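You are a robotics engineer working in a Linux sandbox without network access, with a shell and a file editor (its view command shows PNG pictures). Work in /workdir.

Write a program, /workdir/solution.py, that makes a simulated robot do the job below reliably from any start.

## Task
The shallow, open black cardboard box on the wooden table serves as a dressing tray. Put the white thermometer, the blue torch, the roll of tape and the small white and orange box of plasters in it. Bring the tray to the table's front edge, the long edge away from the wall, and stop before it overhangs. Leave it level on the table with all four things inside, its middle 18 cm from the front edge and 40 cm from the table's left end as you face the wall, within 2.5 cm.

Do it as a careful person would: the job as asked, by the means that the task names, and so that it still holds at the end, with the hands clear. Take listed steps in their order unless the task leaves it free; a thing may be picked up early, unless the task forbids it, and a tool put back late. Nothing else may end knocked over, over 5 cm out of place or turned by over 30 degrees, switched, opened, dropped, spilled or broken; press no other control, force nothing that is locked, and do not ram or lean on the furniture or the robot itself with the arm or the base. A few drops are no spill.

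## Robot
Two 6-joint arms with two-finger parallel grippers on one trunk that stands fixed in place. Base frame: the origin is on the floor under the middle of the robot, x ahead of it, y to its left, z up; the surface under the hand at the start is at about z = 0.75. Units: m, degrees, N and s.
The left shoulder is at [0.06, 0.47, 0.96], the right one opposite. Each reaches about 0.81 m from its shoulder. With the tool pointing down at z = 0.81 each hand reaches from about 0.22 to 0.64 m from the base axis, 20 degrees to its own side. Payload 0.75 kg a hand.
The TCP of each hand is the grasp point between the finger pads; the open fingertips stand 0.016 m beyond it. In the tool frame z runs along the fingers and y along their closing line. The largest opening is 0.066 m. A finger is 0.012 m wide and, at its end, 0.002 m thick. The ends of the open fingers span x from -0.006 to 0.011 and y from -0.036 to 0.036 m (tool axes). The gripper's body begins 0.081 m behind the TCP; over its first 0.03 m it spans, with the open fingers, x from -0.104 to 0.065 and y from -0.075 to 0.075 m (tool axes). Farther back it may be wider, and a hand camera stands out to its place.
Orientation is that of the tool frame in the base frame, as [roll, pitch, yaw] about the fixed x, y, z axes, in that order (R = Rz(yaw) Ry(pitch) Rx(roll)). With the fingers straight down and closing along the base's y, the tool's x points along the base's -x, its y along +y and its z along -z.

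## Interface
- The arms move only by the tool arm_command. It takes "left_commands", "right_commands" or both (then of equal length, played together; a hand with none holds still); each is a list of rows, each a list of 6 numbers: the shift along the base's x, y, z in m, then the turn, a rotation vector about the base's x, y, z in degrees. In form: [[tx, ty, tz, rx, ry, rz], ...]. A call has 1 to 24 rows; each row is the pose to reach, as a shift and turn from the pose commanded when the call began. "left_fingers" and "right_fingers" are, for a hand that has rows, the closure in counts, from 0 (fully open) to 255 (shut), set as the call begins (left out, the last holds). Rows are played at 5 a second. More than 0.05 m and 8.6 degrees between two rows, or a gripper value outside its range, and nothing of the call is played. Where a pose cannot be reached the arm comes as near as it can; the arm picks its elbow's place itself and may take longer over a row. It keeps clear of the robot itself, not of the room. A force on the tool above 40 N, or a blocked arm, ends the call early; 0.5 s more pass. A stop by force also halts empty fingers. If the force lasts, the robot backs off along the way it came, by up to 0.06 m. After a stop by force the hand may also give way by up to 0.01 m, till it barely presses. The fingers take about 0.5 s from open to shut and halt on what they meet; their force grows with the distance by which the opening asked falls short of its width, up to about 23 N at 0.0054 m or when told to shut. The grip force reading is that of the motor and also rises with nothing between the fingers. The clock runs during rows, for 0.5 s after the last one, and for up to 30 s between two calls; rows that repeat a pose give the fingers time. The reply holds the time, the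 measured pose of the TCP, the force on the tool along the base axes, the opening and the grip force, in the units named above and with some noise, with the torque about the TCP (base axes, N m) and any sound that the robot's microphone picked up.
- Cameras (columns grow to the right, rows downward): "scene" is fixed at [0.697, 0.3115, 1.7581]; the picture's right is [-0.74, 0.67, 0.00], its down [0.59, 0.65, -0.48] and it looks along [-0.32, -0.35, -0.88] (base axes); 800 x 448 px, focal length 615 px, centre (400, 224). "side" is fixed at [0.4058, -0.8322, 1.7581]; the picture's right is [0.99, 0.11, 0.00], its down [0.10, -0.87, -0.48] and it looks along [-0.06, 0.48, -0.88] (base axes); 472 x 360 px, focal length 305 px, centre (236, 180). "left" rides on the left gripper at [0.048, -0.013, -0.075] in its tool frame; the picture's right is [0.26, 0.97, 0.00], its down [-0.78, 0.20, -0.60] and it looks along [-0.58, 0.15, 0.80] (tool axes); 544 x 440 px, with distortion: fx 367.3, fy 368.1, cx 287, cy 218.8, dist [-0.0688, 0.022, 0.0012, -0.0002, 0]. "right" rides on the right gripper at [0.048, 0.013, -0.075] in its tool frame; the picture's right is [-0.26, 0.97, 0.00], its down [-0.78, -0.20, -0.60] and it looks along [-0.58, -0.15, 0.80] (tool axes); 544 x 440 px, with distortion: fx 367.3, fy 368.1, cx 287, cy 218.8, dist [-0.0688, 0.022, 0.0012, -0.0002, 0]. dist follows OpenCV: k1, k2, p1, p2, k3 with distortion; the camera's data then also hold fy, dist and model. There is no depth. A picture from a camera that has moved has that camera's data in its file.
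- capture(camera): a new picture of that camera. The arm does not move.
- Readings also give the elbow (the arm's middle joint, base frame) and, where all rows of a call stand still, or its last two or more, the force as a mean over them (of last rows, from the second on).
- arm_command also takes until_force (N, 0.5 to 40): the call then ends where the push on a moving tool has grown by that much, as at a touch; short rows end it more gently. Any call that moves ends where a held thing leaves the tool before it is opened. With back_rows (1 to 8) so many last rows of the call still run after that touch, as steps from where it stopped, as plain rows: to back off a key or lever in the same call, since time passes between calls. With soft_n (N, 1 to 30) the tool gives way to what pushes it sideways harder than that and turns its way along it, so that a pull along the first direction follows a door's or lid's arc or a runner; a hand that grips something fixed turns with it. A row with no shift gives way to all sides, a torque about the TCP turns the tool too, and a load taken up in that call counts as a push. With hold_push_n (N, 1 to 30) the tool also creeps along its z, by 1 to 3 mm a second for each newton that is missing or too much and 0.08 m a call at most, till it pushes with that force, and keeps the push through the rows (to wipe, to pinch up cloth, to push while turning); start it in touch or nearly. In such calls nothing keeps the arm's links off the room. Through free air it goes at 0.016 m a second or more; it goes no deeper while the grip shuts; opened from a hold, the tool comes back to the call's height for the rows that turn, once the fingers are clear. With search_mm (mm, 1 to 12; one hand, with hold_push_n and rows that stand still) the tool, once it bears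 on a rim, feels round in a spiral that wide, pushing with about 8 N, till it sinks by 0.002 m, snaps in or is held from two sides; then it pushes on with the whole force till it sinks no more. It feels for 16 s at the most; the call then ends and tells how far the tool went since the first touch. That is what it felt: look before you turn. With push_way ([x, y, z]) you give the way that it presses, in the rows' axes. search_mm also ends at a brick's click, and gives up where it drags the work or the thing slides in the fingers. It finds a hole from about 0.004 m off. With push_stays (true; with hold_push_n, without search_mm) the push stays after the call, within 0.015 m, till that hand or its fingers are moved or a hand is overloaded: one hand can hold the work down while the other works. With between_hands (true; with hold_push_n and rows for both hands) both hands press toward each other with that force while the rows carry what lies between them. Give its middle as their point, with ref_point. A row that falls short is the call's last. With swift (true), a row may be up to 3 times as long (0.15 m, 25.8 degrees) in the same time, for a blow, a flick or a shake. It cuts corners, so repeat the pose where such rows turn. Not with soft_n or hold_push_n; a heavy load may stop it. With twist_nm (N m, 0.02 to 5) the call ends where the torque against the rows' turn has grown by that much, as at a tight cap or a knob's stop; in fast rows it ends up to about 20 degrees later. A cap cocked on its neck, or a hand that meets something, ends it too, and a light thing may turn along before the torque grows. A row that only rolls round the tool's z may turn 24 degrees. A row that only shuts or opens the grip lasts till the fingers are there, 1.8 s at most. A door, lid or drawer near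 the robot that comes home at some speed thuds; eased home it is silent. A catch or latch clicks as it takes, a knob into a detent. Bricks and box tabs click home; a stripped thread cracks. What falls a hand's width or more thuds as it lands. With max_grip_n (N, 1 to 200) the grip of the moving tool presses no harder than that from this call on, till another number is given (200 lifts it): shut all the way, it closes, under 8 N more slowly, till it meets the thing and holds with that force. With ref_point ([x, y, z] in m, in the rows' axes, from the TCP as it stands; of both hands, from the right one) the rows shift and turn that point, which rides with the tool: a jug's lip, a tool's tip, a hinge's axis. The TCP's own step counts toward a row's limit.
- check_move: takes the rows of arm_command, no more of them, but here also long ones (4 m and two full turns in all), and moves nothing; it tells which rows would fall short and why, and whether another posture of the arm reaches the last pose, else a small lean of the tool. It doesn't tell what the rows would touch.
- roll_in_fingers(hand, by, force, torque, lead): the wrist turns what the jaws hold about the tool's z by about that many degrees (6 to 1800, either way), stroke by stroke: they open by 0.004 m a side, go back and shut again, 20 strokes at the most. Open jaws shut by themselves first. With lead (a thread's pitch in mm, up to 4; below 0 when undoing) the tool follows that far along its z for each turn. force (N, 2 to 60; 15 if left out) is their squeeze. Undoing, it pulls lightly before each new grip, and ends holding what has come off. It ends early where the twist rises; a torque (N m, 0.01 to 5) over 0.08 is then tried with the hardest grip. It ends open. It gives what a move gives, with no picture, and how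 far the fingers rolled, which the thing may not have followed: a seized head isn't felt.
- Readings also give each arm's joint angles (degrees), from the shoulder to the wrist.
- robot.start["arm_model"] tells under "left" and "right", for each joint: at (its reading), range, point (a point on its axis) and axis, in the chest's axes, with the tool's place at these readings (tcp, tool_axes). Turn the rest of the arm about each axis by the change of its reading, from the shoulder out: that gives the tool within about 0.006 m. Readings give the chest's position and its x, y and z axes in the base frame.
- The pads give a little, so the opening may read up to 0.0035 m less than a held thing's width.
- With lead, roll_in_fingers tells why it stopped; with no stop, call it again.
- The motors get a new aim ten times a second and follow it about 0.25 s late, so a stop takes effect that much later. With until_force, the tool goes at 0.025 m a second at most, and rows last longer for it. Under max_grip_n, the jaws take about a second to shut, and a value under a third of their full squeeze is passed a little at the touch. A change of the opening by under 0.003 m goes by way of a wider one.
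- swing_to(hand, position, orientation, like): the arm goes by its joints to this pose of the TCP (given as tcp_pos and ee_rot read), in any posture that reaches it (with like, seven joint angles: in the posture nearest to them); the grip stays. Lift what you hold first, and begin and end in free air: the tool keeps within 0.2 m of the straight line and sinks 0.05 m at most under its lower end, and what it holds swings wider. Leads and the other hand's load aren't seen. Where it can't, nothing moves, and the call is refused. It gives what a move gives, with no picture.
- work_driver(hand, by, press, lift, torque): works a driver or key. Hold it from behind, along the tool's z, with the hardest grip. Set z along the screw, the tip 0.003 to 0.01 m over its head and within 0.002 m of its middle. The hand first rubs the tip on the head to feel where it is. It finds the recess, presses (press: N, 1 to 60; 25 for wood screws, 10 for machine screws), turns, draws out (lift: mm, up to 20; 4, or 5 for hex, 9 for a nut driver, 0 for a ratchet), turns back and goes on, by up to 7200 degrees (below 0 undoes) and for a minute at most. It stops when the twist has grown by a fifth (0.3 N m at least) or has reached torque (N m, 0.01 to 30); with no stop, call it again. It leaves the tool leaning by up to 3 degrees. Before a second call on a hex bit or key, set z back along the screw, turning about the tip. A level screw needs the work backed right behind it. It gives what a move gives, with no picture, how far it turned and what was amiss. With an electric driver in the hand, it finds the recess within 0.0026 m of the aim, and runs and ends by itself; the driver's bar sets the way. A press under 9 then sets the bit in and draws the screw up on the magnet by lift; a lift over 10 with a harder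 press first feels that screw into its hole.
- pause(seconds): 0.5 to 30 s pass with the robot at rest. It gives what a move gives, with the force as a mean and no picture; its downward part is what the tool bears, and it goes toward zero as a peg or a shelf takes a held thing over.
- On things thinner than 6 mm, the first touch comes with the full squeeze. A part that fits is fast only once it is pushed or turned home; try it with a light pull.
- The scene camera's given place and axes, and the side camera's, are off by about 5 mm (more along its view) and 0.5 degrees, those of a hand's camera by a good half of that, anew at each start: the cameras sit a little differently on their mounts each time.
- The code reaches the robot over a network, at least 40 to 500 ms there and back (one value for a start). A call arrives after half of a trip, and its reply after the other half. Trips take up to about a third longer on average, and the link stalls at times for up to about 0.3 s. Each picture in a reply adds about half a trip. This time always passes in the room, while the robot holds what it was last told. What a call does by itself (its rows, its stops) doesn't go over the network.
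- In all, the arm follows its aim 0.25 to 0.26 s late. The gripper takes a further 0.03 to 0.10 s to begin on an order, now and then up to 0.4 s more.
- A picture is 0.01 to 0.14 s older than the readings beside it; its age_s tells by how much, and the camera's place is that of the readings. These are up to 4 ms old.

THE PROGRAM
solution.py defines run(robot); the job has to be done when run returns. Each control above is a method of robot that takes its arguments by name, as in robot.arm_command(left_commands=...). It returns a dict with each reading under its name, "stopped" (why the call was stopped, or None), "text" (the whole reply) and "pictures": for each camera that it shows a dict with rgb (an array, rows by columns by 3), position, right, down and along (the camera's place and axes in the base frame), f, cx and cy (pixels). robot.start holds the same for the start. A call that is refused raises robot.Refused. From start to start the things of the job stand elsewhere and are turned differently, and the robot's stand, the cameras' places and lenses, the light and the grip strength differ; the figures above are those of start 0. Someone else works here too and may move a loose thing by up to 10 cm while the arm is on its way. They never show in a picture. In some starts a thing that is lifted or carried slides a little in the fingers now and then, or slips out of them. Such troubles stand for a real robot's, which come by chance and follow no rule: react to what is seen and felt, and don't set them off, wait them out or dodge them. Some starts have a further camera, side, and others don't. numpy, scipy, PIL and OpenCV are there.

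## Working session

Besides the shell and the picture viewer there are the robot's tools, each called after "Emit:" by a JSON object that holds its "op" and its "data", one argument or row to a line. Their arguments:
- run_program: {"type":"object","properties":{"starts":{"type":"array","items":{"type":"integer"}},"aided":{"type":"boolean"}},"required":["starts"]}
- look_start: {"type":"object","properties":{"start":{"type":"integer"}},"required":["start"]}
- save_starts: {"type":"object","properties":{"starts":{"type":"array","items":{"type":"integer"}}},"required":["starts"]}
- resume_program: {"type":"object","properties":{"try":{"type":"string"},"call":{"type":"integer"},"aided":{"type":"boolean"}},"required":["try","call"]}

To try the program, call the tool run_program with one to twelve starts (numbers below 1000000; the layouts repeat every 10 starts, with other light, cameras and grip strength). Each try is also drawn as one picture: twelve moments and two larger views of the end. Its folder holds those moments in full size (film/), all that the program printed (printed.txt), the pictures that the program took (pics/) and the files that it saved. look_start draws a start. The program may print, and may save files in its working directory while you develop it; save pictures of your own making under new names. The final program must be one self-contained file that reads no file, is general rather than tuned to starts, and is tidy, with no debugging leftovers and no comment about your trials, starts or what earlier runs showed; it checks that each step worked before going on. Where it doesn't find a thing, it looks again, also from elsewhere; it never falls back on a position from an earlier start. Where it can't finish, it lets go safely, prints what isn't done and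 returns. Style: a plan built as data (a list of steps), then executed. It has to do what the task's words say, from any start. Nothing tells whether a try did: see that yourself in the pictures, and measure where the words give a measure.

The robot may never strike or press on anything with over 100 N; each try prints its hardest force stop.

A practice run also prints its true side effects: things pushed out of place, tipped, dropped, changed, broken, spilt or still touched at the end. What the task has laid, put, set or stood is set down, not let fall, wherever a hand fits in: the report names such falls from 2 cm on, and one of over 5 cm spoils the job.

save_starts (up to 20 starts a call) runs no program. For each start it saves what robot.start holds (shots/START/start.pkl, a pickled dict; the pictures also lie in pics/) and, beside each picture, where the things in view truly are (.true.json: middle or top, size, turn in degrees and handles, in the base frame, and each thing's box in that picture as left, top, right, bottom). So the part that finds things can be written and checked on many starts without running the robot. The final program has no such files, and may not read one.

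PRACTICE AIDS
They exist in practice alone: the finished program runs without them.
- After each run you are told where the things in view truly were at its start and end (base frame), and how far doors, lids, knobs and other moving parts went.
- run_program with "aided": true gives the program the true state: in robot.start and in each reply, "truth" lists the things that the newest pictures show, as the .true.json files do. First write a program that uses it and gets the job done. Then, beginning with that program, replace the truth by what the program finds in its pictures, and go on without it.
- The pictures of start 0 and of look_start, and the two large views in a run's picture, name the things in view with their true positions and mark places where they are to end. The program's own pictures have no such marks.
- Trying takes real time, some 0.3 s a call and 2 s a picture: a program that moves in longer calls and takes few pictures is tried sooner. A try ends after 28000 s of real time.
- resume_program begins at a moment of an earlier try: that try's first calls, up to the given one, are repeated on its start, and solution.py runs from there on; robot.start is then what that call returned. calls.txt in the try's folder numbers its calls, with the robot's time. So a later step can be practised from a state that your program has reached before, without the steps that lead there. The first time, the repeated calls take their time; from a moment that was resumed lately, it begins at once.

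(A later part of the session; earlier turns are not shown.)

```bash
cd /workdir; cat src/p6_job.py src/p7_plan.py
```

```text
# ---------------------------------------------------------------- the job

THINGS = ("thermometer", "torch", "tape", "plasters")
SURVEY = ((0.34, 0.18, 1.06, 75, 0), (0.27, 0.19, 1.10, 0, -15), (0.27, 0.27, 1.06, -35, 5),
          (0.33, 0.38, 1.06, -90, -5), (0.44, 0.27, 1.03, -135, -10))
SURE, LIKELY, FAINT = 0.6, 0.4, 0.25
GOOD_PLAN, SAFE_PLAN = 2.5, 12.0
EMPTY_GRIP = 0.0012
SLID, MOST_REGRIPS = 0.35, 2


def other(hand):
    return HANDS[1 - HANDS.index(hand)]


def area_round(point, reach):
    middle = np.clip(point[:2], *np.transpose(WORK_AREA))
    return [(max(value - reach, low), min(value + reach, high)) for value, (low, high) in zip(middle, WORK_AREA)]


def apart(one, another):
    """The farthest that any part of a thing lies from its place in another finding of it."""
    if one.rest != another.rest:
        return np.inf
    swing = abs(wrap(one.place[2] - another.place[2], one.shape.period)) * one.shape.high[0]
    return np.linalg.norm(one.place[:2] - another.place[:2]) + swing


class Job:
    """What is known of the table, and the acts that the plan is made of."""

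    def __init__(self, robot):
        self.arms = Arms(robot)
        self.rng = np.random.default_rng(1)
        self.table = self.tray = self.held = None
        self.items = {}
        self.lost = set(THINGS)
        self.regrips = dict.fromkeys(THINGS, 0)
        self.snags = []
        self.sweep_turns = itertools.cycle((0, 15, -15))
        self.tray_miss = np.inf
        self.finished = False

    # -------- what is known

    @property
    def goal(self):
        return self.table.pose.to_outer(vector(GOAL_FROM_FRONT - TABLE_SIZE[0] / 2, TABLE_SIZE[1] / 2 - GOAL_FROM_LEFT, 0))[0]

    def is_found(self, name):
        return name not in self.lost

    def is_loaded(self, name):
        return self.is_found(name) and self.items[name].in_tray

    def note(self, item):
        self.items[item.name] = item
        self.lost.discard(item.name)

    def landed(self, item, pose):
        """The thing as it would rest if it were let go in this pose."""
        inside = solid_of(self.tray).distance(pose.p * [1, 1, 0] + TABLE_Z * UP)[0] < 0
        return replace(item, place=np.r_[pose.p[:2], np.arctan2(pose.axes[1, 0], pose.axes[0, 0])],
                       floor=TRAY_FLOOR_Z if inside else TABLE_Z)

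    def table_solids(self, but=None):
        things = [solid_of(item) for item in self.items.values() if item.name != but]
        return [solid_of(self.tray), STAND_SOLID, *things]

    def tray_solids(self, but=None):
        things = [item for item in self.items.values() if item.name != but and (item.in_tray or item.shape.high[2] > 0.06)]
        return [tray_walls(self.tray), *(solid_of(item, 0.009) for item in things)]

    def solids_round(self, item):
        if item is self.tray:
            return [solid_of(thing) for thing in self.items.values()] + [STAND_SOLID]
        return self.tray_solids(item.name) if item.in_tray else self.table_solids(item.name)

    def holder_of(self, item):
        return self.tray if item.in_tray else None

    def tray_zone(self, name, hand):
        """Each hand fills its own end of the tray first, and keeps off spots where something has been in the way."""
        def preference(points):
            local = self.tray.pose.to_inner(points)
            snagged = sum(3 * ramp(np.linalg.norm((local - snag)[:, :2], axis=1), 0.06, 0) for snag in self.snags)
            return snagged - 4 * SIDE[hand] * (points[:, 1] - self.tray.place[1]) + 0.3

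        return Zone(self.tray.pose.shifted((TRAY_FLOOR_Z - TABLE_Z) * UP), (0.11, 0.055), self.tray_solids(name), preference)

    def relay_zone(self, name, hand):
        """The part of the table before the tray, where the other hand can take a thing over."""
        taker = self.arms.models[other(hand)]
        front = max(self.table.place[0] - TABLE_SIZE[0] / 2, STAND[0][1]) + 0.07

        def preference(points):
            return np.maximum(np.linalg.norm((points - taker.shoulder)[:, :2], axis=1) - 0.52, 0) / 0.02

        solids = [replace(solid, margin=0.03) for solid in self.table_solids(name)]
        return Zone(Pose(vector(front + 0.07, 0, TABLE_Z), np.eye(3)), (0.07, 0.2), solids, preference)

    def move_tray_to(self, tray):
        """Takes note of a new place of the tray; what lies in it goes along."""
        change = wrap(tray.place[2] - self.tray.place[2], np.pi)
        tray.place[2] = self.tray.place[2] + change
        for item in self.items.values():
            if item.in_tray:
                item.place = np.r_[(tray.pose @ self.tray.pose.inverse() @ item.pose).p[:2], item.place[2] + change]
        self.tray = tray

    # -------- looking

    def search(self, name, views, area, inside=False):
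        return search(views, name, area, self.table, self.tray, inside)

    def sweep(self):
        """Pictures of the whole table from both hands, turned a little differently each time."""
        views, extra = [], next(self.sweep_turns)
        for x, y, z, heading, tilt in SURVEY:
            headings = {hand: SIDE[hand] * np.radians(heading + extra) for hand in HANDS}
            self.arms.move({hand: tool_pose([x, SIDE[hand] * y - 0.02, z], angle, np.radians(tilt) * toward(angle))
                            for hand, angle in headings.items()})
            views += [self.arms.view(hand) for hand in HANDS]
        return views

    def survey(self):
        """Finds the table, the tray and the things, and the errors of the arms' readings."""
        views = self.sweep()
        self.table, self.tray = find_table_and_tray(views, self.rng)
        matches = [self.search(name, views, WORK_AREA) for name in THINGS]
        calibrate(views, [self.table, self.tray, *(item for item, merit in matches if merit > SURE)], (5, 3, 3))
        self.items = {item.name: item for item, merit in matches if merit > FAINT}
        self.lost = {item.name for item, merit in matches if merit < SURE}

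    def stand_by(self, hand):
        """Takes a hand out of the other's way, to where its camera watches the tray."""
        x, y, _ = self.tray.place
        p = vector(np.clip(x - 0.14, 0.26, 0.4), SIDE[hand] * max(SIDE[hand] * y + 0.27, 0.3), 1.08)
        heading = np.arctan2(y - p[1], x - p[0])
        pose = tool_pose(p, heading, 0.12 * toward(heading))
        if self.arms.miss(hand, pose) > 0.025:
            self.arms.rise(hand)
            self.arms.move({hand: pose})

    def look_at(self, item, hand, distance, heading=None):
        """A view of a thing from one hand, and one of the tray from the other."""
        self.stand_by(other(hand))
        self.arms.rise(hand)
        if self.arms.opening(hand) < WIDEST - 0.004:
            self.arms.set_fingers(hand, WIDEST)
        self.arms.move({hand: plan_look(self.arms.models[hand], item, self.solids_round(item), distance, heading)[1]})
        return [self.arms.view(hand), self.arms.view(other(hand))]

    def look_from_both_sides(self, item):
        hands = sorted(HANDS, key=lambda hand: -SIDE[hand] * item.place[1])
        return [view for hand in hands for view in self.look_at(item, hand, 0.26)]

    def recognise(self, item, views, reach):
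        """The thing as the views show it, at its known place or else within reach of it, and its likeness."""
        found = fit(item, views, self.holder_of(item))
        merit = likeness(found, views, self.holder_of(item))
        if merit < SURE and reach:
            rival, rival_merit = self.search(item.name, views, area_round(item.place, reach), item.in_tray)
            if rival_merit > merit + 0.2:
                found, merit = rival, rival_merit
        found.place[2] = item.place[2] + wrap(found.place[2] - item.place[2], found.shape.period)
        return found, merit

    def check_tray(self, views):
        """Notes it if the tray has been moved, and tells whether it has."""
        found, merit = self.recognise(self.tray, views, 0.14)
        moved = merit > LIKELY and apart(found, self.tray) > 0.008
        if moved:
            self.move_tray_to(found)
        return moved

    def review(self, name, views):
        """Notes where the views show a thing that has been set down, and tells whether they do show it."""
        known = self.items[name]
        found, merit = self.recognise(known, views, 0.15)
        if merit < (FAINT if apart(found, known) < 0.02 else LIKELY):
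            found, merit = self.search(name, views, area_round(known.place, 0.25))
            if merit < SURE:
                return False
        self.note(found)
        return True

    def find(self, name):
        """Looks for a thing from more and more places: round where it was last, in the tray, and all over the table."""
        last = self.items.get(name, self.tray)
        views = []
        for target, area, enough in ((last, area_round(last.place, 0.22), SURE), (self.tray, WORK_AREA, SURE),
                                     (None, WORK_AREA, LIKELY)):
            views += self.look_from_both_sides(target) if target else self.sweep()
            self.check_tray(views)
            outside, merit = self.search(name, views, area)
            inside, inner_merit = self.search(name, views, area_round(self.tray.place, 0.13), inside=True)
            if max(merit, inner_merit) > enough:
                return self.note(outside if merit > inner_merit else inside)
        if not last.in_tray:
            raise Trouble(f"the {name} is nowhere to be seen")
        print(f"The {name} fell over the tray and is not on the table, but it does not show clearly in the tray.")
        self.note(inside if inner_merit > FAINT else last)

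    # -------- loading

    def choose_transfer(self, item):
        """The best way into the tray; failing a good one, to where the other hand has one."""
        def plan(hand, zone, item=item):
            return plan_transfer(self.arms.models[hand], item, self.table_solids(item.name), zone(item.name, hand), self.rng)

        hands = [hand for hand, model in self.arms.models.items()
                 if (item.name, item.rest) in GRIPS and np.hypot(*(item.pose.p - model.shoulder)[:2]) < 0.7]
        options = [(transfer.cost, transfer, self.tray_zone) for transfer in (plan(hand, self.tray_zone) for hand in hands)]
        if hands and min(cost for cost, _, _ in options) > GOOD_PLAN:
            for hand in hands:
                first = plan(hand, self.relay_zone)
                second = plan(other(hand), self.tray_zone, self.landed(item, first.landing))
                options.append((first.cost + second.cost + 1.5, first, self.relay_zone))
        cost, transfer, zone = min(options, key=lambda option: option[0], default=(np.inf, None, None))
        if cost > SAFE_PLAN:
            self.lost.add(item.name)
            raise Trouble(f"there is no safe way to take the {item.name} to the tray from where it is {item.rest}")
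        return transfer, zone

    def load(self, name):
        """Puts a thing in the tray, by way of the other hand if need be."""
        for _ in range(4):
            if not self.is_found(name) or self.is_loaded(name):
                return
            transfer, zone = self.choose_transfer(self.items[name])
            if self.aim(name, transfer):
                self.take(name, transfer)
                self.set_down(name, transfer, zone)
                self.check_landing(name, transfer.hand)

    def aim(self, name, transfer):
        """Brings the open fingers over a thing, looking twice on the way; False if it is not where it was."""
        arms, hand, known = self.arms, transfer.hand, self.items[name]
        views = self.look_at(known, hand, 0.15, heading_and_lean(known.pose @ transfer.hold)[0])
        tray_moved = self.check_tray(views)
        item, merit = self.recognise(known, views[:1], 0.14)
        if merit < LIKELY:
            self.lost.add(name)
            self.find(name)
            return False
        self.note(item)
        if tray_moved or apart(item, known) > 0.012:
            return False
        take = item.pose @ transfer.hold
        arms.set_fingers(hand, transfer.openings[0])
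        arms.move({hand: arms.models[hand].above(take, max(CLEAR_Z + 0.02, take.p[2] + 0.05))})
        arms.settle(hand, take.shifted((item.shape.high[2] + 0.034 - transfer.hold.p[2]) * UP), 0.015, 0.005)
        views = [arms.view(hand)]
        near = self.recognise(item, views, 0)[0]
        if outline_match(near, views)[0] < 0.3 or apart(near, item) > 0.012:
            arms.rise(hand)
            return False
        self.note(replace(near, place=(near.place + item.place) / 2))
        return True

    def take(self, name, transfer):
        """Grips and lifts a thing, and sees that it does not hang lower than planned."""
        arms, hand, item = self.arms, transfer.hand, self.items[name]
        grip = GRIPS[name, item.rest]
        if arms.lower(hand, item.pose @ transfer.hold) > 0.014:
            raise Trouble(f"the fingers met something on their way down to the {name}")
        self.held = item, transfer
        arms.set_fingers(hand, 0.0, grip.force)
        self.held = item, replace(transfer, hold=item.pose.inverse() @ arms.pose(hand))
        if abs(arms.opening(hand) - grip.width) > 0.009:
            raise Trouble(f"the fingers have missed the {name}")
        before = arms.view(hand)
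        arms.rise(hand, CLEAR_Z + transfer.hold.p[2] + 0.005)
        self.check_hold()
        if sameness(item, before, arms.view(hand)) < SLID and self.regrips[name] < MOST_REGRIPS:
            self.regrips[name] += 1
            raise Trouble(f"the {name} has slid in the fingers")

    def check_hold(self):
        item, transfer = self.held
        if self.arms.opening(transfer.hand) < EMPTY_GRIP:
            raise Trouble(f"the {item.name} has slipped out")

    def set_down(self, name, transfer, zone):
        arms, hand, (item, holding) = self.arms, transfer.hand, self.held
        for _ in range(3):
            leave = transfer.landing @ holding.hold
            hang = max(leave.p[2] - transfer.landing.to_outer(item.shape.corners)[:, 2].min(), 0.02)
            arms.move({hand: arms.models[hand].above(leave, CLEAR_Z + 0.005 + hang)}, 0.02)
            if not self.check_tray([arms.view(other(hand))]):
                break
            transfer = plan_transfer(arms.models[hand], item, [], zone(name, hand), self.rng, transfer)
            if transfer.cost > SAFE_PLAN:
                raise Trouble(f"the tray has gone out of reach of the {name}")
        arms.settle(hand, leave.shifted((RIM_Z + 0.012 + hang - leave.p[2]) * UP), 0.015, 0.004)
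        if arms.lower(hand, leave) > 0.018:
            self.snags.append(self.tray.pose.to_inner(transfer.landing.p[None])[0])
            self.let_go()
            self.review_tray(self.look_from_both_sides(self.tray))
            raise Trouble(f"the {name} met something on its way down")
        self.check_hold()
        self.release(transfer.openings[1])

    def release(self, opening):
        item, transfer = self.held
        self.note(self.landed(item, self.arms.pose(transfer.hand) @ transfer.hold.inverse()))
        self.arms.set_fingers(transfer.hand, opening)
        self.held = None
        self.arms.rise(transfer.hand, pace=0.01)

    def check_landing(self, name, hand):
        """A thing that was set on the tray's floor counts as there even if others hide it, unless it shows outside."""
        views = []
        for looker in (hand, other(hand)):
            views += self.look_at(self.items[name], looker, 0.2, heading_and_lean(self.arms.pose(looker))[0])
            if self.review(name, views):
                return
        if not self.items[name].in_tray:
            self.lost.add(name)

    def review_tray(self, views):
        self.check_tray(views)
        for name in filter(self.is_loaded, THINGS):
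            self.review(name, views)

    def let_go(self):
        """After a trouble: sets back what is still held, opens the fingers and lifts the hands."""
        arms = self.arms
        arms.wait(1.5)
        if self.held:
            item, transfer = self.held
            hand, back = transfer.hand, item.pose @ transfer.hold
            if arms.opening(hand) > EMPTY_GRIP:
                if np.linalg.norm((arms.pose(hand).p - back.p)[:2]) > 0.015:
                    arms.rise(hand, HANGING_CLEAR_Z)
                    arms.move({hand: arms.models[hand].above(back, HANGING_CLEAR_Z)}, 0.02)
                arms.lower(hand, back)
            self.release(transfer.openings[0])
            self.lost.add(item.name)
        for hand in HANDS:
            if arms.squeezing[hand]:
                arms.set_fingers(hand, arms.opening(hand) + PINCH_OPENING)
            arms.rise(hand)

    # -------- bringing the tray

    def measure_tray(self):
        """Looks at the tray from both sides, and notes how far it is from its place."""
        tray, merit = self.recognise(self.tray, self.look_from_both_sides(self.tray), 0.25)
        if merit < LIKELY:
            raise Trouble("the tray does not show clearly")
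        self.move_tray_to(tray)
        self.tray_miss = np.linalg.norm(self.goal - tray.pose.p)

    def bring_tray(self):
        """Slides the tray to its place by a pinch on one wall, and measures where it got to."""
        arms = self.arms
        if np.isinf(self.tray_miss):
            self.measure_tray()
        if self.tray_miss < GOAL_TOLERANCE / 3:
            return
        self.tray_miss = np.inf
        solids = self.solids_round(self.tray)
        cost, hand, pinch, way = min((plan_pull(model, self.tray, self.goal - self.tray.pose.p, solids, self.rng)
                                      for model in arms.models.values()), key=lambda plan: plan[0])
        if cost > SAFE_PLAN:
            raise Trouble("no hand can get hold of the tray")
        self.stand_by(other(hand))
        arms.set_fingers(hand, PINCH_OPENING)
        arms.move({hand: arms.models[hand].above(pinch, pinch.p[2] + 0.09)})
        arms.settle(hand, pinch.shifted(0.042 * UP), 0.015, 0.004)
        if self.check_tray([arms.view(other(hand))]):
            raise Trouble("the tray has been moved")
        if arms.lower(hand, pinch) > 0.008:
            raise Trouble("the fingers met something on their way down to the tray's wall")
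        arms.set_fingers(hand, 0.0)
        pinch, first = pinch.shifted((arms.pose(hand).p[2] - pinch.p[2]) * UP), self.tray
        for part in [*np.linspace(0, 1, int(np.linalg.norm(way) / 0.02) + 2)[1:], 1]:
            if not EMPTY_GRIP < arms.opening(hand) < TRAY_WALL + 0.004:
                raise Trouble("the tray's wall is not between the fingers")
            arms.move({hand: pinch.shifted(part * way)}, 0.005)
            self.move_tray_to(replace(first, place=first.place + part * way))
        arms.set_fingers(hand, PINCH_OPENING)
        arms.rise(hand, pace=0.01)
        self.measure_tray()

    def withdraw(self):
        """Takes the hands away, and sees from there that all has stayed as it should."""
        for hand in HANDS:
            self.stand_by(hand)
        self.review_tray([self.arms.view(hand) for hand in HANDS])
        if np.linalg.norm(self.goal - self.tray.pose.p) > 0.8 * GOAL_TOLERANCE:
            self.tray_miss = np.inf
        self.finished = np.isfinite(self.tray_miss) and all(map(self.is_loaded, THINGS))


# ---------------------------------------------------------------- the plan

@dataclass(eq=False)
class Step:
    """An act and the test that it has worked. Steps of one stage may be done in any order."""
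    stage: int
    title: str
    act: Callable
    done: Callable
    arguments: tuple = ()
    tries: int = 4


PLAN = [
    Step(1, "survey the table", Job.survey, lambda job: job.table is not None),
    *(Step(2, f"find the {name}", Job.find, Job.is_found, (name,), tries=3) for name in THINGS),
    *(Step(2, f"put the {name} in the tray", Job.load, Job.is_loaded, (name,), tries=6) for name in THINGS),
    Step(3, "bring the tray to its place", Job.bring_tray, lambda job: job.tray_miss < GOAL_TOLERANCE / 2, tries=8),
    Step(4, "take the hands away", Job.withdraw, lambda job: job.finished),
]
MOST_ATTEMPTS = 60


def attempt(robot, title, act, *arguments):
    try:
        act(*arguments)
        return True
    except (Trouble, robot.Refused) as trouble:
        print(f"{title}: {trouble}")
        return False


def run(robot):
    job = Job(robot)
    failures = dict.fromkeys(PLAN, 0)
    for _ in range(MOST_ATTEMPTS):
        pending = [step for step in PLAN if not step.done(job, *step.arguments)]
        if not pending:
            print("Done: all four things are in the tray, and the tray is at its place.")
            return
        open_steps = [step for step in pending if step.stage == pending[0].stage and failures[step] < step.tries]
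        if not open_steps:
            break
        step = min(open_steps, key=lambda step: failures[step] // 2)
        if not attempt(robot, step.title, step.act, job, *step.arguments):
            any(attempt(robot, "let go", job.let_go) for _ in range(3))
        failures[step] = 0 if step.done(job, *step.arguments) else failures[step] + 1
    print("Not done:", "; ".join(step.title for step in PLAN if not step.done(job, *step.arguments)))
```

```bash
cd /workdir; cat mk.sh; ls dev; cat dev/dbg.py; cat dev/rep.py; cat dev/allrec.py; ls runs | tail -30
```

```text
#!/bin/bash
# usage: mk.sh [extra dev file]
cd /workdir; cat src/p*.py $@ > solution.py; python3 -m py_compile solution.py && wc -l solution.py
allrec.py
b1.py
base0.py
cal1.py
dbg.py
ed.py
f1.py
fault.py
fing.py
good_014.py
grips.py
kin.py
lib.py
pairs.py
pc.py
pc2.py
plat.py
pv.py
q.py
q2.py
reach.py
rep.py
rep2.py
rt.py
slides.py
summ.py
sv.py
sv2.py
sv3.py
t1.py
t2.py
t3.py
t4.py
t5.py
t6.py
t7.py
tb.py
tb2.py
v1.py
v2.py
vis0.py
widths.py
x1.py


import pickle, sys, time, functools
np.set_printoptions(precision=1,suppress=True,linewidth=200)
_F=open('log.txt','w');_R={'views':[],'recs':[],'events':[]};_S={}
_N={'digital thermometer':'thermometer','pocket torch':'torch','plaster tape roll':'tape','box of fabric plasters':'plasters','black shoe box':'tray'}
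def _log(*a):
    print('%6.1f'%_S['arms'].reply['t'],'#%d'%_S.get('calls',0),*a,file=_F,flush=True)
def _fmt(it): return '%s/%s%s(%.0f,%.0f,%.0f)'%(it.name[:5],it.rest[:4],'*' if it.in_tray else '',it.place[0]*1e3,it.place[1]*1e3,np.degrees(wrap(it.place[2])))
def _truth(r):
    t=r.get('truth')
    if isinstance(t,dict): t=t.get('things')
    for x in t or []:
        if x['name'] in _N and 'centre' in x: _S.setdefault('T',{})[_N[x['name']]]=(np.array(x['centre']),x.get('yaw',0),_S['arms'].reply['t'],x.get('tilt',0))
def _tr(n):
    if n not in _S.get('T',{}): return ''
    c,y,t,tl=_S['T'][n];return 'true(%.0f,%.0f,%.0f,%.0f,t%.0f%s)'%(*(c*1e3),y,tl,'' if t==_S['arms'].reply['t'] else ' old')
class _Robot:
    def __init__(s,r): s.r=r;s.start=r.start;s.Refused=r.Refused
    def arm_command(s,**k):
        r=s.r.arm_command(**k);_S['calls']=_S.get('calls',0)+1
        _R['events'].append((k,{a:b for a,b in r.items() if a not in('pictures','text','truth')}))
        if r['stopped']: _log('STOPPED',r['stopped'])
        if 'sound' in r['text'] or 'heard' in r['text']: _log('SOUND',[l for l in r['text'].split('\n') if 'sound' in l or 'heard' in l])
        return r
    def pause(s,**k):
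        _S['calls']=_S.get('calls',0)+1;return s.r.pause(**k)
    def capture(s,**k):
        r=s.r.capture(**k);_S['calls']=_S.get('calls',0)+1;_truth(r);_S['pic']=r['pictures'][k['camera']];return r
def _wrap(cls,name,after):
    f=getattr(cls,name) if cls else globals()[name]
    def g(*a,**k):
        r=f(*a,**k);after(r,*a,**k);return r
    setattr(cls,name,g) if cls else globals().__setitem__(name,g)
def _enter(name):
    f=getattr(Job,name)
    def g(job,*a,**k):
        _S['job']=job;_log('>',name,*[x for x in a if isinstance(x,str)]);return f(job,*a,**k)
    setattr(Job,name,g)
def _view(v,arms,hand):
    pic=dict(_S['pic']);pic['rgb']=cv2.imencode('.png',pic['rgb'])[1];v.index=len(_R['views'])
    _R['views'].append(dict(hand=hand,pic=pic,reading=(arms.reading(hand).p,arms.reading(hand).axes),opening=arms.opening(hand),offsets=arms.models[hand].offsets.copy(),wood=v.wood,t=arms.reply['t'],T=dict(_S.get('T',{})),held=_S.get('job') and _S['job'].held and _S['job'].held[0].name))
_pack=lambda it:(it.name,it.rest,it.place.copy(),it.floor)
def _rec(r,job,item,views,reach):
    _R['recs'].append(dict(item=_pack(item),views=[v.index for v in views],reach=reach,found=_pack(r[0]),merit=r[1],tray=_pack(job.tray)))
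    _log('   rec%d'%(len(_R['recs'])-1),[v.index for v in views][-4:],_fmt(item),'->',_fmt(r[0]),'%.2f'%r[1],_tr(item.name))
def _held(r,job,views):
    if job.held:
        it,t=job.held;e=job.arms.pose(t.hand)@t.hold.inverse();_log('   held expected',e.to_outer((it.shape.high[2]/2*UP)[None])[0]*1e3,'%.0f'%np.degrees(np.arctan2(e.axes[1,0],e.axes[0,0])),_tr(it.name))
_wrap(Job,'check_tray',_held);_wrap(None,'sameness',lambda r,it,a,b:(_log('   same %.2f'%r,it.name,a.index,b.index),_held(r,_S['job'],0)))
def _search(r,views,name,*a,**k): _log('     search',len(views),_fmt(r[0]),'%.2f'%r[1])
def _lower(r,arms,hand,goal):
    p=arms.pose(hand);_log('   lower left %.1f'%(r*1e3),'err',(p.p-goal.p)*1e3,'%.1f'%np.degrees(np.linalg.norm(turn_vector(p.axes@goal.axes.T))),'F',np.round(arms.reply[hand+'_wrist_force']))
def _move(r,arms,goals,*a,**k):
    for h,g in goals.items():
        p=arms.pose(h);print('            mv',h[0],(g.p*1e3).round(),'err',(p.p-g.p)*1e3,'%.1f'%np.degrees(np.linalg.norm(turn_vector(p.axes@g.axes.T))),'F',np.round(arms.reply[h+'_wrist_force']),'w%.1f'%(arms.opening(h)*1e3),np.round(arms.reply[h+'_joint angles']),file=_F)
def _choose(r,job,item):
    t=r[0];c=t.choice;_log('   plan',t.hand,r[1].__name__,'c%.1f al%.0f h%.0f pit%.0f/%.0f gap%.0f/%.0f'%(t.cost,c[0]*1e3,c[1]*1e3,c[3]*57,c[4]*57,c[5]*1e3,c[6]*1e3),_fmt(job.landed(item,t.landing)),'tilt%.0f lift%.0f'%(57*np.hypot(*c[10:12]),c[12]*1e3))
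_wrap(Arms,'__init__',lambda r,a,robot:_S.update(arms=a))
_wrap(Arms,'view',_view);_wrap(Job,'recognise',_rec);_wrap(None,'search',_search);_wrap(Arms,'lower',_lower);_wrap(Arms,'move',_move);_wrap(Job,'choose_transfer',_choose)
_wrap(Arms,'set_fingers',lambda r,a,h,o,*f:_log('   fingers',h[0],'%.0f -> %.1f'%(o*1e3,a.opening(h)*1e3),'N',a.reply[h+'_finger_force']))
_wrap(Job,'measure_tray',lambda r,j:_log('   tray miss %.0f'%(j.tray_miss*1e3),'goal',j.goal*1e3))
_wrap(None,'plan_pull',lambda r,*a:_log('   pull c%.1f'%r[0],r[1],r[2].p*1e3,r[3]*1e3))
for _n in 'survey find aim take set_down check_landing let_go measure_tray withdraw'.split(): _enter(_n)
for _s in PLAN: _s.act=getattr(Job,_s.act.__name__)
_attempt=attempt
def attempt(robot,title,act,*a):
    def f(*a):
        try: act(*a)
        except (Trouble,robot.Refused) as t: _log('TROUBLE',title,t);raise
    return _attempt(robot,title,f,*a)
_run=run
def run(robot):
    _R['start']={k:v for k,v in robot.start.items() if k not in('pictures','truth')}
    try: _run(_Robot(robot))
    finally: pickle.dump(_R,open('rec.pkl','wb'))
from t2 import *
class Rec:
    def __init__(s,d):
        s.d=glob.glob(f'/workdir/runs/{d}')[0];s.R=pickle.load(open(s.d+'/rec.pkl','rb'));s.c={}
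    def view(s,i):
        if i not in s.c:
            v=s.R['views'][i];m=ArmModel(v['hand'],s.R['start'])
            m.offsets=v['offsets'] if v['offsets'].any() else [w['offsets'] for w in s.R['views'] if w['hand']==v['hand']][-1]
            s.c[i]=View(dict(v['pic'],rgb=cv2.imdecode(v['pic']['rgb'],1)),Pose(*v['reading']),m,fingers_at(v['opening']),v['wood'])
        return s.c[i]
    def rec(s,k):
        r=s.R['recs'][k];it=Item(*r['found']);return it,[s.view(i) for i in r['views']],(Item(*r['tray']) if it.in_tray else None),Item(*r['item'])
if __name__=='__main__':
    ims=[]
    for a in sys.argv[1:]:
        if '_' in a: X=Rec(a);continue
        if a[0]=='v': v=X.view(int(a[1:]));ims+=[show(v,[]),classes(v)];continue
        it,V,tray,_=X.rec(int(a));print(a,why(it,V,tray))
        for v in V[-2:]: ims+=[show(v,[it]),classes(v)]
    sheet(ims,6 if len(ims)>8 else 4,.58 if len(ims)>8 else .8)
import os
from rep import *
class R_: pass
for d in sorted(sum((glob.glob('/workdir/runs/'+a) for a in sys.argv[1:]),[])):
    X=Rec(d.split('/')[-1]);s=int(d.split('start')[-1]);r=R_();r.start=X.R['start'];J=Job(r);T=truth(s)
    J.table=Item('table','level',T['table']);J.tray=Item('tray','level',T['tray'].copy());o=[]
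    V=[X.view(i) for i in range(10)]
    offs={h:[w['offsets'] for w in X.R['views'] if w['hand']==h][-1] for h in HANDS}
    for v in V: v.model.offsets=offs[v.model.hand];v.update()
    for n in THINGS:
        it,m=J.search(n,V,WORK_AREA);e=np.linalg.norm(it.place[:2]-T[n][:2])*1e3
        if e>12 or m<.6: o.append(f'S:{n[:5]}/{it.rest[:4]} e{e:.0f} m{m:.2f}')
    for k,rec in enumerate(X.R['recs']):
        it=Item(*rec['item'])
        if it.name!='plasters' and not os.environ.get('ALL') or it.name=='tray' or not rec['reach']: continue
        w=X.R['views'][rec['views'][0]];J.tray=Item(*rec['tray'])
        if it.name not in w['T'] or abs(w['T'][it.name][2]-w['t'])>1: continue
        f,m=J.recognise(it,[X.view(i) for i in rec['views']],rec['reach']);c=w['T'][it.name][0]
        e=np.linalg.norm(f.place[:2]-c[:2])*1e3;e0=np.linalg.norm(rec['found'][2][:2]-c[:2])*1e3
        if max(e,e0)>12 or m<.45: o.append(f'r{k}:{it.name[:5]}{"*"*it.in_tray}/{f.rest[:4]} e{e0:.0f}>{e:.0f} m{rec["merit"]:.2f}>{m:.2f}')
    print(d.split('/')[-1],*o,sep=' | ',flush=True)
015_start109
016_start38
016_start39
016_start40
016_start41
016_start42
016_start43
016_start44
016_start45
016_start46
016_start47
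016_start48
016_start49
017_start50
017_start52
017_start55
017_start57
017_start59
018_start105
018_start107
018_start109
018_start18
018_start24
018_start25
018_start46
018_start47
018_start49
018_start51
018_start53
018_start54
```

```bash
cd /workdir; grep -v ' mv ' runs/018_start49/log.txt | head -90; cat dev/t2.py; cat dev/rep2.py dev/v1.py dev/v2.py
```

```text
   0.0 #0 > survey
  21.7 #20      search 10 tray/leve(498,-22,90) 0.36
  21.7 #20      search 10 therm/lyin(225,-353,-114) 0.77
  21.7 #20      search 10 torch/lyin(298,236,35) 0.58
  21.7 #20      search 10 tape/lyin(430,-357,-5) 0.88
  21.7 #20      search 10 plast/stan(196,-31,115) 0.40
  21.7 #20 > find torch
  47.2 #30    rec0 [10, 11, 12, 13] tray/leve(500,-16,90) -> tray/leve(500,-16,90) 0.90 true(501,-13,792,-90,t0)
  47.2 #30      search 4 torch/lyin(303,242,38) 0.68
  47.2 #30      search 4 torch/lyin*(442,13,97) 0.00
  47.2 #30 > find plasters
  60.2 #39    rec1 [14, 15, 16, 17] tray/leve(500,-16,90) -> tray/leve(500,-16,90) 0.87 true(501,-13,792,-90,t0)
  60.2 #39      search 4 plast/stan(208,-46,53) 0.30
  60.2 #39      search 4 plast/stan*(569,-69,90) 0.01
  74.3 #49    rec2 [18, 19, 20, 21] tray/leve(500,-16,90) -> tray/leve(500,-16,90) 0.90 true(501,-13,792,-90,t0)
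  74.3 #49      search 8 plast/stan(208,-46,54) 0.32
  74.3 #49      search 8 plast/stan*(568,78,91) 0.02
 104.5 #70    rec3 [28, 29, 30, 31] tray/leve(500,-16,90) -> tray/leve(500,-16,90) 0.92 true(501,-13,792,-90,t0)
 104.5 #70      search 18 plast/lyin(690,18,158) 0.28
 104.5 #70      search 18 plast/stan*(568,64,91) 0.01
 104.5 #70 TROUBLE find the plasters the plasters is nowhere to be seen
 104.5 #70 > let_go
 117.1 #71 > find plasters
 131.2 #81    rec4 [32, 33, 34, 35] tray/leve(500,-16,90) -> tray/leve(500,-16,90) 0.87 true(501,-13,792,-90,t0)
 131.2 #81      search 4 plast/stan(196,-43,32) 0.24
 131.2 #81      search 4 plast/stan*(569,-73,90) 0.01
 144.9 #91    rec5 [36, 37, 38, 39] tray/leve(500,-16,90) -> tray/leve(500,-16,90) 0.90 true(501,-13,792,-90,t0)
 144.9 #91      search 8 plast/stan(190,-30,175) 0.25
 144.9 #91      search 8 plast/stan*(568,77,91) 0.01
 171.7 #111    rec6 [46, 47, 48, 49] tray/leve(500,-16,90) -> tray/leve(500,-16,90) 0.91 true(501,-13,792,-90,t0)
 171.7 #111      search 18 plast/stan(205,-45,88) 0.38
 171.7 #111      search 18 plast/stan*(566,78,93) 0.02
 171.7 #111 TROUBLE find the plasters the plasters is nowhere to be seen
 171.7 #111 > let_go
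 185.7 #112    plan right tray_zone c2.0 al-26 h-2 pit-21/4 gap9/5 therm/lyin*(488,-54,96) tilt7 lift1
 185.7 #112 > aim thermometer
 194.7 #117    rec7 [50, 51] tray/leve(500,-16,90) -> tray/leve(500,-16,90) 0.78 true(501,-13,792,-90,t0)
 194.7 #117    rec8 [50] therm/lyin(224,-354,-114) -> therm/lyin(229,-349,-114) 0.90 true(227,-346,755,-114,t0)
 197.1 #118    fingers r 38 -> 38.2 N 0.0
 203.0 #123    rec9 [52] therm/lyin(229,-349,-114) -> therm/lyin(228,-350,-115) 0.00 true(227,-346,755,-114,t0)
 203.0 #123 > take thermometer
 209.3 #130    lower left 2.3 err [-1.  -0.8  2.3] 0.3 F [-2. -4.  8.]
 212.4 #131    fingers r 0 -> 18.8 N 13.1
 219.1 #137    same 0.91 thermometer 53 54
 219.1 #137    held expected [ 228.3 -348.8  887.2] -114 true(226,-345,887,-114,t1)
 219.1 #137 > set_down thermometer
 228.8 #141    rec10 [55] tray/leve(500,-16,90) -> tray/leve(500,-17,90) 0.89 true(501,-13,792,-90,t0)
 228.8 #141    held expected [482.2 -58.3 890.6] 96 true(485,-51,890,95,t8)
 243.1 #155    lower left 1.7 err [0.9 0.1 1.7] 0.3 F [-9. -8.  4.]
 244.5 #156    fingers r 30 -> 29.5 N 0.0
 248.9 #158 > check_landing thermometer right
 250.4 #159    fingers r 66 -> 65.8 N 0.1
 255.1 #163    rec11 [56, 57] therm/lyin*(489,-54,95) -> therm/lyin*(492,-54,95) 0.77 true(492,-47,759,95,t0)
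 255.1 #163    plan left tray_zone c1.4 al1 h2 pit19/-0 gap12/7 torch/lyin*(512,36,-66) tilt4 lift7
 255.1 #163 > aim torch
 265.2 #168    rec12 [58, 59] tray/leve(500,-16,90) -> tray/leve(499,-15,90) 0.93 true(501,-13,792,-90,t0)
 265.2 #168    rec13 [58] torch/lyin(303,242,38) -> torch/lyin(299,238,38) 0.73 true(300,240,767,38,t2)
 267.0 #169    fingers l 55 -> 55.0 N 0.0
 271.7 #173    rec14 [60] torch/lyin(299,238,38) -> torch/lyin(299,238,38) 0.00 true(279,177,767,36,t3)
 274.6 #175    plan left tray_zone c1.2 al-9 h3 pit17/-0 gap13/7 torch/lyin*(511,34,123) tilt4 lift4
 274.6 #175 > aim torch
 277.9 #176    fingers l 66 -> 65.9 N 0.0
 285.8 #181    rec15 [61, 62] tray/leve(500,-16,90) -> tray/leve(499,-15,90) 0.92 true(501,-13,792,-90,t0)
 285.8 #181      search 1 torch/lyin(278,176,36) 0.88
 285.8 #181    rec16 [61] torch/lyin(299,238,38) -> torch/lyin(278,176,36) 0.88 true(279,177,767,36,t3)
 285.8 #181    plan left tray_zone c1.7 al6 h0 pit20/1 gap15/9 torch/lyin*(513,35,109) tilt6 lift0
 285.8 #181 > aim torch
 292.2 #185    rec17 [63, 64] tray/leve(500,-16,90) -> tray/leve(500,-15,90) 0.91 true(501,-13,792,-90,t0)
 292.2 #185    rec18 [63] torch/lyin(278,176,36) -> torch/lyin(277,178,37) 0.82 true(279,177,767,36,t3)
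 294.0 #186    fingers l 60 -> 60.0 N 0.0
 298.7 #190    rec19 [65] torch/lyin(277,178,37) -> torch/lyin(276,177,36) 0.83 true(279,177,767,36,t3)
 298.7 #190 > take torch
 307.2 #199    lower left -0.3 err [ 0.3  0.  -0.3] 0.2 F [-6.  6.  4.]
 310.6 #200    fingers l 0 -> 28.0 N 17.7
 317.4 #206    same 0.93 torch 66 67
 317.4 #206    held expected [277.3 177.8 905.7] 36 true(279,179,903,36,t3)
 317.4 #206 > set_down torch
 323.2 #209    rec20 [68] tray/leve(500,-16,90) -> tray/leve(499,-15,90) 0.89 true(501,-13,792,-90,t0)
 323.2 #209    held expected [508.9  37.4 914.6] 109 true(511,38,914,108,t11)
 337.2 #223    lower left 1.5 err [ 2.4 -1.5  1.5] 0.5 F [ 8. -7.  3.]
 338.7 #224    fingers l 48 -> 48.0 N 0.1
 343.2 #226 > check_landing torch left
 344.6 #227    fingers l 66 -> 65.8 N 0.1
 347.7 #231      search 2 torch/lyin*(517,34,107) 0.59
 347.7 #231    rec21 [69, 70] torch/lyin*(516,33,109) -> torch/lyin*(516,33,107) 0.56 true(519,34,771,108,t3)
 347.7 #231    plan right tray_zone c1.2 al0 h7 pit13/0 gap14/6 tape/lyin*(533,-77,-139) tilt9 lift0
 347.7 #231 > aim tape
 356.4 #236    rec22 [71, 72] tray/leve(500,-16,90) -> tray/leve(500,-17,90) 0.90 true(501,-13,792,-90,t0)
 356.4 #236    rec23 [71] tape/lyin(430,-356,10) -> tape/lyin(432,-356,11) 0.84 true(430,-351,762,-177,t0)
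 358.1 #237    fingers r 63 -> 63.0 N 0.1
from t1 import *
def crops(V,it,k=4,tray=None,size=.085):
    c=[]
    for v in sorted(V,key=lambda v:-v.sees(it.pose.to_outer(it.shape.edge),tray).mean()/np.linalg.norm(it.middle-v.camera.p))[:k]:
        u=v.project(it.middle);d=np.linalg.norm(it.middle-v.camera.p);r=int(size*367/d)
        a=[cv2.resize(cv2.getRectSubPix(x,(2*r,2*r),tuple(map(float,np.clip(u,-500,1000)))),(200,200),interpolation=cv2.INTER_CUBIC) for x in (show(v,[it]),classes(v))]
        c.append(np.hstack(a))
    return (c+[c[0]*0]*k)[:k]
def why(it,V,tray=None):
    o='%s %s like %.2f outline %.2f/%d'%(it.name,it.rest,likeness(it,V,tray),*outline_match(it,V,tray))
    for colour,points,share in it.shape.probes:
        a,b=np.sum([v.evidence(colour,it.pose.to_outer(points),tray) for v in V],(0,2));o+=' %s %.2f/%.1f'%(colour,a/(b+1e-6),b/len(points))
    return o
if __name__=='__main__':
  ims=[]
  for s,n,rest,d in [(69,'torch','lying',(0,0,0)),(65,'torch','lying',(0,0,0)),(69,'plasters','standing',(0,0,0)),(69,'plasters','on edge',(-29,-501,2)),(62,'thermometer','lying',(342,-298,-68)),(64,'plasters','lying',(330,-461,46))]:
    V,M=load(s);T=truth(s)
    I={n:Item(n,list(SHAPES[n])[0],T[n].copy()) for n in T}
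    calibrate(V,[I['table'],I['tray']],(40,30,20,12,8,5,3))
    it=fit(Item(n,rest,T[n]+np.array(d)*[1e-3,1e-3,np.pi/180]),V)
    print(s,why(it,V),(it.place-T[n])*[1e3,1e3,57])
    ims+=crops(V,it)
  sheet(ims,4)
from rep import *
# show a rec's first view with the true pose drawn
ims=[]
for a in sys.argv[1:]:
    if '_' in a: X=Rec(a);continue
    if a[0]=='v': i=int(a[1:].split(':')[0]);name=a.split(':')[1]
    else: r=X.R['recs'][int(a)];i=r['views'][0];name=r['item'][0]
    v=X.view(i);c,y,_,_=X.R['views'][i]['T'][name]
    it=fit(Item(name,list(SHAPES[name])[0],np.array([c[0],c[1],np.radians(y)])),[v],None,(6,4,3))
    print(a,it.place*[1e3,1e3,57.3],why(it,[v]));ims+=[show(v,[it]),classes(v)]
sheet(ims,4,.7)
from rep import *
X=Rec(sys.argv[1]);n=sys.argv[2];idx=eval(sys.argv[3]);V=[X.view(i) for i in idx]
T=X.R['views'][idx[-1]]['T'][n]
it=fit(Item(n,list(SHAPES[n])[0],np.r_[T[0][:2],np.radians(T[1])]),V)
print(why(it,V));
for i,v in zip(idx,V): print(i,why(it,[v]))
sheet(crops(V,it,8),4)
from rep import *
X=Rec(sys.argv[1]);n=sys.argv[2];idx=eval(sys.argv[3]);V=[X.view(i) for i in idx]
T=X.R['views'][idx[-1]]['T'][n];print(T)
for rest in SHAPES[n]:
    for g in scan(V,n,rest,WORK_AREA):
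        f=fit(g,V);print(rest,g.place*[1e3,1e3,57],f.place*[1e3,1e3,57],why(f,V))
```

```bash
cd /workdir/dev; cat t1.py | head -60; python3 v1.py 018_start49 plasters 'list(range(10))'; grep -v ' mv ' ../runs/018_start49/log.txt | grep -n -A30 'find plasters' | tail -50
```

```text
from lib import *
def load(s,keep=range(6)):
    l=pickle.load(open(glob.glob(f'../runs/*_start{s}/log.pkl')[0],'rb'))
    M={h:ArmModel(h,l[0][2]) for h in HANDS}
    return [View(r['pictures'][c],read_pose(last,c),M[c],fingers_at(last[c+'_gripper_width'])) for i,(c,last,r) in enumerate(l) if i//2 in keep],M
if __name__=='__main__':
  for s in map(int,sys.argv[1:]):
    t0=time.time();V,M=load(s);T=truth(s)
    table=rough_table(V)
    tray=scan(V,'tray','level',((.25,.7),(-.4,.35)),count=1)[0]
    err=lambda it:np.r_[(it.place-T[it.name])[:2]*1e3,np.degrees(wrap(it.place[2]-T[it.name][2],it.shape.period))]
    print(s,'init',err(table),err(tray),end=' ')
    calibrate(V,[table,tray],(40,30,20,12,8,5,3))
    print('cal',err(table),err(tray),'match %.2f %.2f'%(outline_match(table,V)[0],likeness(tray,V)),'t %.1f'%(time.time()-t0))
    I=[]
    for n in('thermometer','torch','tape','plasters'):
        c=[fit(g,V) for rest in SHAPES[n] for g in scan(V,n,rest,((.17,.65),(-.55,.48)))]
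        m=np.array([likeness(i,V) for i in c]);ok=np.array([np.abs(err(i)[:2]).max()<15 and abs(err(i)[2])<10 and i.rest==list(SHAPES[n])[0] for i in c])
        it=c[m.argmax()];I.append(it);j=(m*~ok).argmax();print('   ',n[:5],'%.2f@%d'%((m*ok).max(),(m*ok).argmax()),'vs %.2f'%m[j],c[j].rest,err(c[j]).round(),end='')
    calibrate(V,[table,tray]+I,(5,3,3))
    print('\n   ',*[err(i) for i in [table,tray]+I],'t %.1f'%(time.time()-t0))
  sheet([show(v,[table,tray]+I) for v in V[0::2]+V[1::2]]+[classes(v) for v in V[0::2]+V[1::2]],6,.58)
plasters standing like 0.67 outline 0.67/176 solid 0.90/3.9 white 0.96/2.8 pink 0.20/2.8 ground 0.41/3.4
0 plasters standing like 0.00 outline 0.00/0 solid 0.00/0.0 white 0.00/0.0 pink 0.00/0.0 ground 0.00/0.0
1 plasters standing like 0.00 outline 0.00/0 solid 0.00/0.0 white 0.00/0.0 pink 0.00/0.0 ground 0.00/0.0
2 plasters standing like 0.00 outline 0.50/8 solid 1.00/0.0 white 0.00/0.0 pink 0.00/0.0 ground 0.88/0.2
3 plasters standing like 0.00 outline 0.11/1 solid 0.00/0.0 white 0.00/0.0 pink 0.00/0.0 ground 0.99/0.1
4 plasters standing like 0.00 outline 0.59/16 solid 1.00/0.1 white 0.00/0.0 pink 0.00/0.0 ground 0.78/0.2
5 plasters standing like 0.00 outline 0.44/7 solid 1.00/0.0 white 0.00/0.0 pink 0.00/0.0 ground 0.96/0.1
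6 plasters standing like 0.44 outline 0.72/53 solid 0.97/1.0 white 1.00/1.0 pink 0.14/1.0 ground 0.27/0.8
7 plasters standing like 0.53 outline 0.64/45 solid 0.92/0.9 white 0.99/1.0 pink 0.17/1.0 ground 0.38/0.7
8 plasters standing like 0.21 outline 0.47/22 solid 0.90/0.9 white 1.00/0.3 pink 0.10/0.3 ground 0.28/0.6
9 plasters standing like 0.28 outline 0.44/24 solid 0.79/0.9 white 0.82/0.5 pink 0.41/0.5 ground 0.28/0.7
36- 185.7 #112 > aim thermometer
37- 194.7 #117    rec7 [50, 51] tray/leve(500,-16,90) -> tray/leve(500,-16,90) 0.78 true(501,-13,792,-90,t0)
38- 194.7 #117    rec8 [50] therm/lyin(224,-354,-114) -> therm/lyin(229,-349,-114) 0.90 true(227,-346,755,-114,t0)
39- 197.1 #118    fingers r 38 -> 38.2 N 0.0
40- 203.0 #123    rec9 [52] therm/lyin(229,-349,-114) -> therm/lyin(228,-350,-115) 0.00 true(227,-346,755,-114,t0)
41- 203.0 #123 > take thermometer
42- 209.3 #130    lower left 2.3 err [-1.  -0.8  2.3] 0.3 F [-2. -4.  8.]
43- 212.4 #131    fingers r 0 -> 18.8 N 13.1
44- 219.1 #137    same 0.91 thermometer 53 54
45- 219.1 #137    held expected [ 228.3 -348.8  887.2] -114 true(226,-345,887,-114,t1)
46- 219.1 #137 > set_down thermometer
47- 228.8 #141    rec10 [55] tray/leve(500,-16,90) -> tray/leve(500,-17,90) 0.89 true(501,-13,792,-90,t0)
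48- 228.8 #141    held expected [482.2 -58.3 890.6] 96 true(485,-51,890,95,t8)
49- 243.1 #155    lower left 1.7 err [0.9 0.1 1.7] 0.3 F [-9. -8.  4.]
50- 244.5 #156    fingers r 30 -> 29.5 N 0.0
51- 248.9 #158 > check_landing thermometer right
52- 250.4 #159    fingers r 66 -> 65.8 N 0.1
53- 255.1 #163    rec11 [56, 57] therm/lyin*(489,-54,95) -> therm/lyin*(492,-54,95) 0.77 true(492,-47,759,95,t0)
--
105: 413.5 #281 > find plasters
106- 427.6 #290    rec27 [79, 80, 81, 82] tray/leve(500,-16,90) -> tray/leve(499,-16,90) 0.85 true(501,-13,792,-90,t0)
107- 427.6 #290      search 4 plast/stan(199,-21,144) 0.23
108- 427.6 #290      search 4 plast/lyin*(500,-55,119) 0.23
109- 441.6 #300    rec28 [83, 84, 85, 86] tray/leve(500,-16,90) -> tray/leve(499,-16,90) 0.89 true(501,-13,792,-90,t0)
110- 441.6 #300      search 8 plast/stan(208,-46,54) 0.30
111- 441.6 #300      search 8 plast/lyin*(497,-53,121) 0.24
112- 468.9 #320    rec29 [93, 94, 95, 96] tray/leve(500,-16,90) -> tray/leve(500,-16,90) 0.91 true(501,-13,792,-90,t0)
113- 468.9 #320      search 18 plast/stan(205,-27,86) 0.64
114- 468.9 #320      search 18 plast/lyin*(498,-53,121) 0.26
115- 468.9 #320    plan right tray_zone c6.7 al9 h78 pit15/0 gap6/12 plast/stan*(466,-96,95) tilt0 lift3
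116- 468.9 #320 > aim plasters
117- 492.2 #325    rec30 [97, 98] tray/leve(500,-16,90) -> tray/leve(500,-17,90) 0.87 true(501,-13,792,-90,t0)
118- 492.2 #325      search 1 plast/stan(208,-30,88) 0.58
119- 492.2 #325    rec31 [97] plast/stan(205,-27,86) -> plast/stan(207,-30,89) 0.56 true(211,-23,802,88,t0)
120- 494.9 #326    fingers r 35 -> 35.5 N 0.1
121- 498.6 #330    rec32 [99] plast/stan(207,-30,89) -> plast/stan(207,-28,86) 0.58 true(211,-23,802,88,t0)
122- 498.6 #330 > take plasters
123- 505.4 #337    lower left 1.0 err [ 0.3 -1.   1. ] 0.4 F [-2. -2.  5.]
124- 508.2 #338    fingers r 0 -> 24.7 N 14.2
125- 514.6 #344    same 0.92 plasters 100 101
126- 514.6 #344    held expected [206.5 -27.6 938.1] 87 true(211,-21,939,87,t1)
127- 514.6 #344 > set_down plasters
128- 519.5 #347    rec33 [102] tray/leve(500,-16,90) -> tray/leve(500,-17,90) 0.89 true(501,-13,792,-90,t0)
129- 519.5 #347    held expected [ 455.7 -102.6  952.1] 95 true(459,-98,951,95,t3)
130- 533.3 #361    lower left -0.7 err [ 0.3 -1.  -0.7] 0.3 F [-6. -5.  3.]
131- 534.7 #362    fingers r 47 -> 46.5 N 0.0
132- 537.9 #364 > check_landing plasters right
133- 539.3 #365    fingers r 66 -> 65.7 N 0.1
134- 542.8 #369    rec34 [103, 104] plast/stan*(466,-97,95) -> plast/stan*(468,-96,95) 0.70 true(470,-93,806,95,t0)
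135- 542.8 #369 > measure_tray
```

```bash
cd /workdir/dev; cat lib.py; python3 v2.py 018_start49 plasters 'list(range(10))'
```

```text
import glob,pickle,json,sys,time
import numpy as np,cv2
cv2.setNumThreads(1)
exec(compile(''.join(open(f).read() for f in sorted(glob.glob('/workdir/src/p*.py'))),'sol','exec'),globals())
np.set_printoptions(precision=1,suppress=True,linewidth=170)
NAMES={'digital thermometer':'thermometer','pocket torch':'torch','plaster tape roll':'tape','box of fabric plasters':'plasters','black shoe box':'tray'}
def truth(s):
    q={}
    for t in json.load(open(f'/workdir/shots/{s%10}/pics/000_scene.true.json'))['things']:
        if t['name'] in NAMES: q[NAMES[t['name']]]=np.r_[t['centre'][:2],np.radians(t['yaw'])]
        if t['name']=='table front strip': q['table']=np.array([round((t['top'][0]-.1263)/.05)*.05+TABLE_SIZE[0]/2,t['top'][1],0])
    return q
def show(v,items,tray=None):
    im=(255*(np.clip(v.rgb-4,0,255)[:,:,::-1]/255.)**.6).astype(np.uint8).copy()
    for it in items:
        if it is None: continue
        sh=it.shape;eye=it.pose.to_inner(v.camera.p[None])[0];s=sh.edge-eye
        P=it.pose.to_outer(sh.edge[(dot(sh.faces,s).prod(0)<0)|sh.bright_edge])
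        for u in v.project(P): cv2.circle(im,tuple(np.round(u).astype(int)),1,(0,0,255),-1)
    return im
def classes(v):
    c=v.colour;im=0
    for k,col in dict(wood=(0,110,110),blue=(255,0,0),pink=(200,0,255),white=(230,230,230),dark=(0,0,0)).items(): im=im+c[k][...,None]*np.array(col)
    return np.clip(im*(0.5+.5*v.clear[...,None]),0,255).astype(np.uint8)
def sheet(ims,cols,sc=1,out='/workdir/m0.png'):
    ims=[cv2.resize(i,None,fx=sc,fy=sc,interpolation=cv2.INTER_AREA) for i in ims]
    while len(ims)%cols: ims.append(ims[0]*0)
    cv2.imwrite(out,np.vstack([np.hstack(ims[i:i+cols]) for i in range(0,len(ims),cols)]))
(array([ 0.2, -0. ,  0.8]), 88.0, 21.7, 0)
standing [196.  -45.  171.6] [183.8 -48.9 180.1] plasters standing like 0.53 outline 0.53/84 solid 0.95/2.1 white 0.82/1.1 pink 0.12/1.1 ground 0.46/2.2
standing [193.    0.  171.6] [185.2  -7.9 182.2] plasters standing like 0.49 outline 0.49/81 solid 0.91/2.7 white 0.86/0.9 pink 0.16/0.9 ground 0.49/2.5
standing [196.  -21.  171.6] [185.5 -16.1 180.7] plasters standing like 0.39 outline 0.39/63 solid 0.94/2.6 white 0.81/0.8 pink 0.29/0.8 ground 0.46/2.5
standing [202.  -45.  134.3] [193.5 -31.1 121.3] plasters standing like 0.38 outline 0.39/70 solid 0.97/3.0 white 0.90/1.3 pink 0.16/1.3 ground 0.37/2.6
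standing [202.   -9.   29.8] [191.  -14.1  23.9] plasters standing like 0.28 outline 0.28/50 solid 0.89/3.1 white 0.85/1.2 pink 0.21/1.2 ground 0.48/2.5
on edge [ 190.  -453.    89.5] [ 190.9 -451.2   89.7] plasters on edge like 0.32 outline 0.32/25 solid 0.97/1.0 white 0.92/0.9 ground 0.59/0.7
on edge [ 190. -486.   97.] [ 191.2 -492.9   89.8] plasters on edge like 0.24 outline 0.24/13 solid 0.90/0.7 white 0.97/0.5 ground 0.84/0.4
on edge [ 190.  -432.    89.5] [ 190.9 -432.    89.6] plasters on edge like 0.30 outline 0.30/26 solid 0.89/1.1 white 0.88/0.9 ground 0.59/0.7
on edge [ 190.  -510.    89.5] [ 186.3 -520.4   82.7] plasters on edge like 0.27 outline 0.27/11 solid 0.85/0.5 white 0.98/0.3 ground 0.78/0.3
on edge [ 541.  -531.    59.7] [ 552.5 -540.2   61.9] plasters on edge like 0.42 outline 0.61/56 solid 0.95/1.0 white 0.44/0.7 ground 0.56/1.1
lying [ 547.  -576.    59.7] [ 555.6 -563.4   62.8] plasters lying like 0.23 outline 0.41/39 solid 0.98/0.9 white 0.98/0.8 ground 0.32/1.0
lying [697.   15.  119.4] [696.1  11.2 120.1] plasters lying like 0.28 outline 0.28/51 solid 0.81/2.2 white 0.75/2.2 ground 0.61/2.0
lying [ 577. -525.    0.] [ 585.3 -534.5   -8.7] plasters lying like 0.20 outline 0.27/23 solid 1.00/0.7 white 0.95/0.6 ground 0.46/0.8
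lying [ 574.  -402.   141.8] [ 574.  -407.3  152.5] plasters lying like 0.28 outline 0.29/62 solid 0.63/2.0 white 0.59/2.0 ground 0.75/2.3
lying [ 526. -324.   97.] [ 519.4 -321.7   94. ] plasters lying like 0.22 outline 0.22/62 solid 0.63/2.6 white 0.76/2.4 ground 0.80/3.1
```

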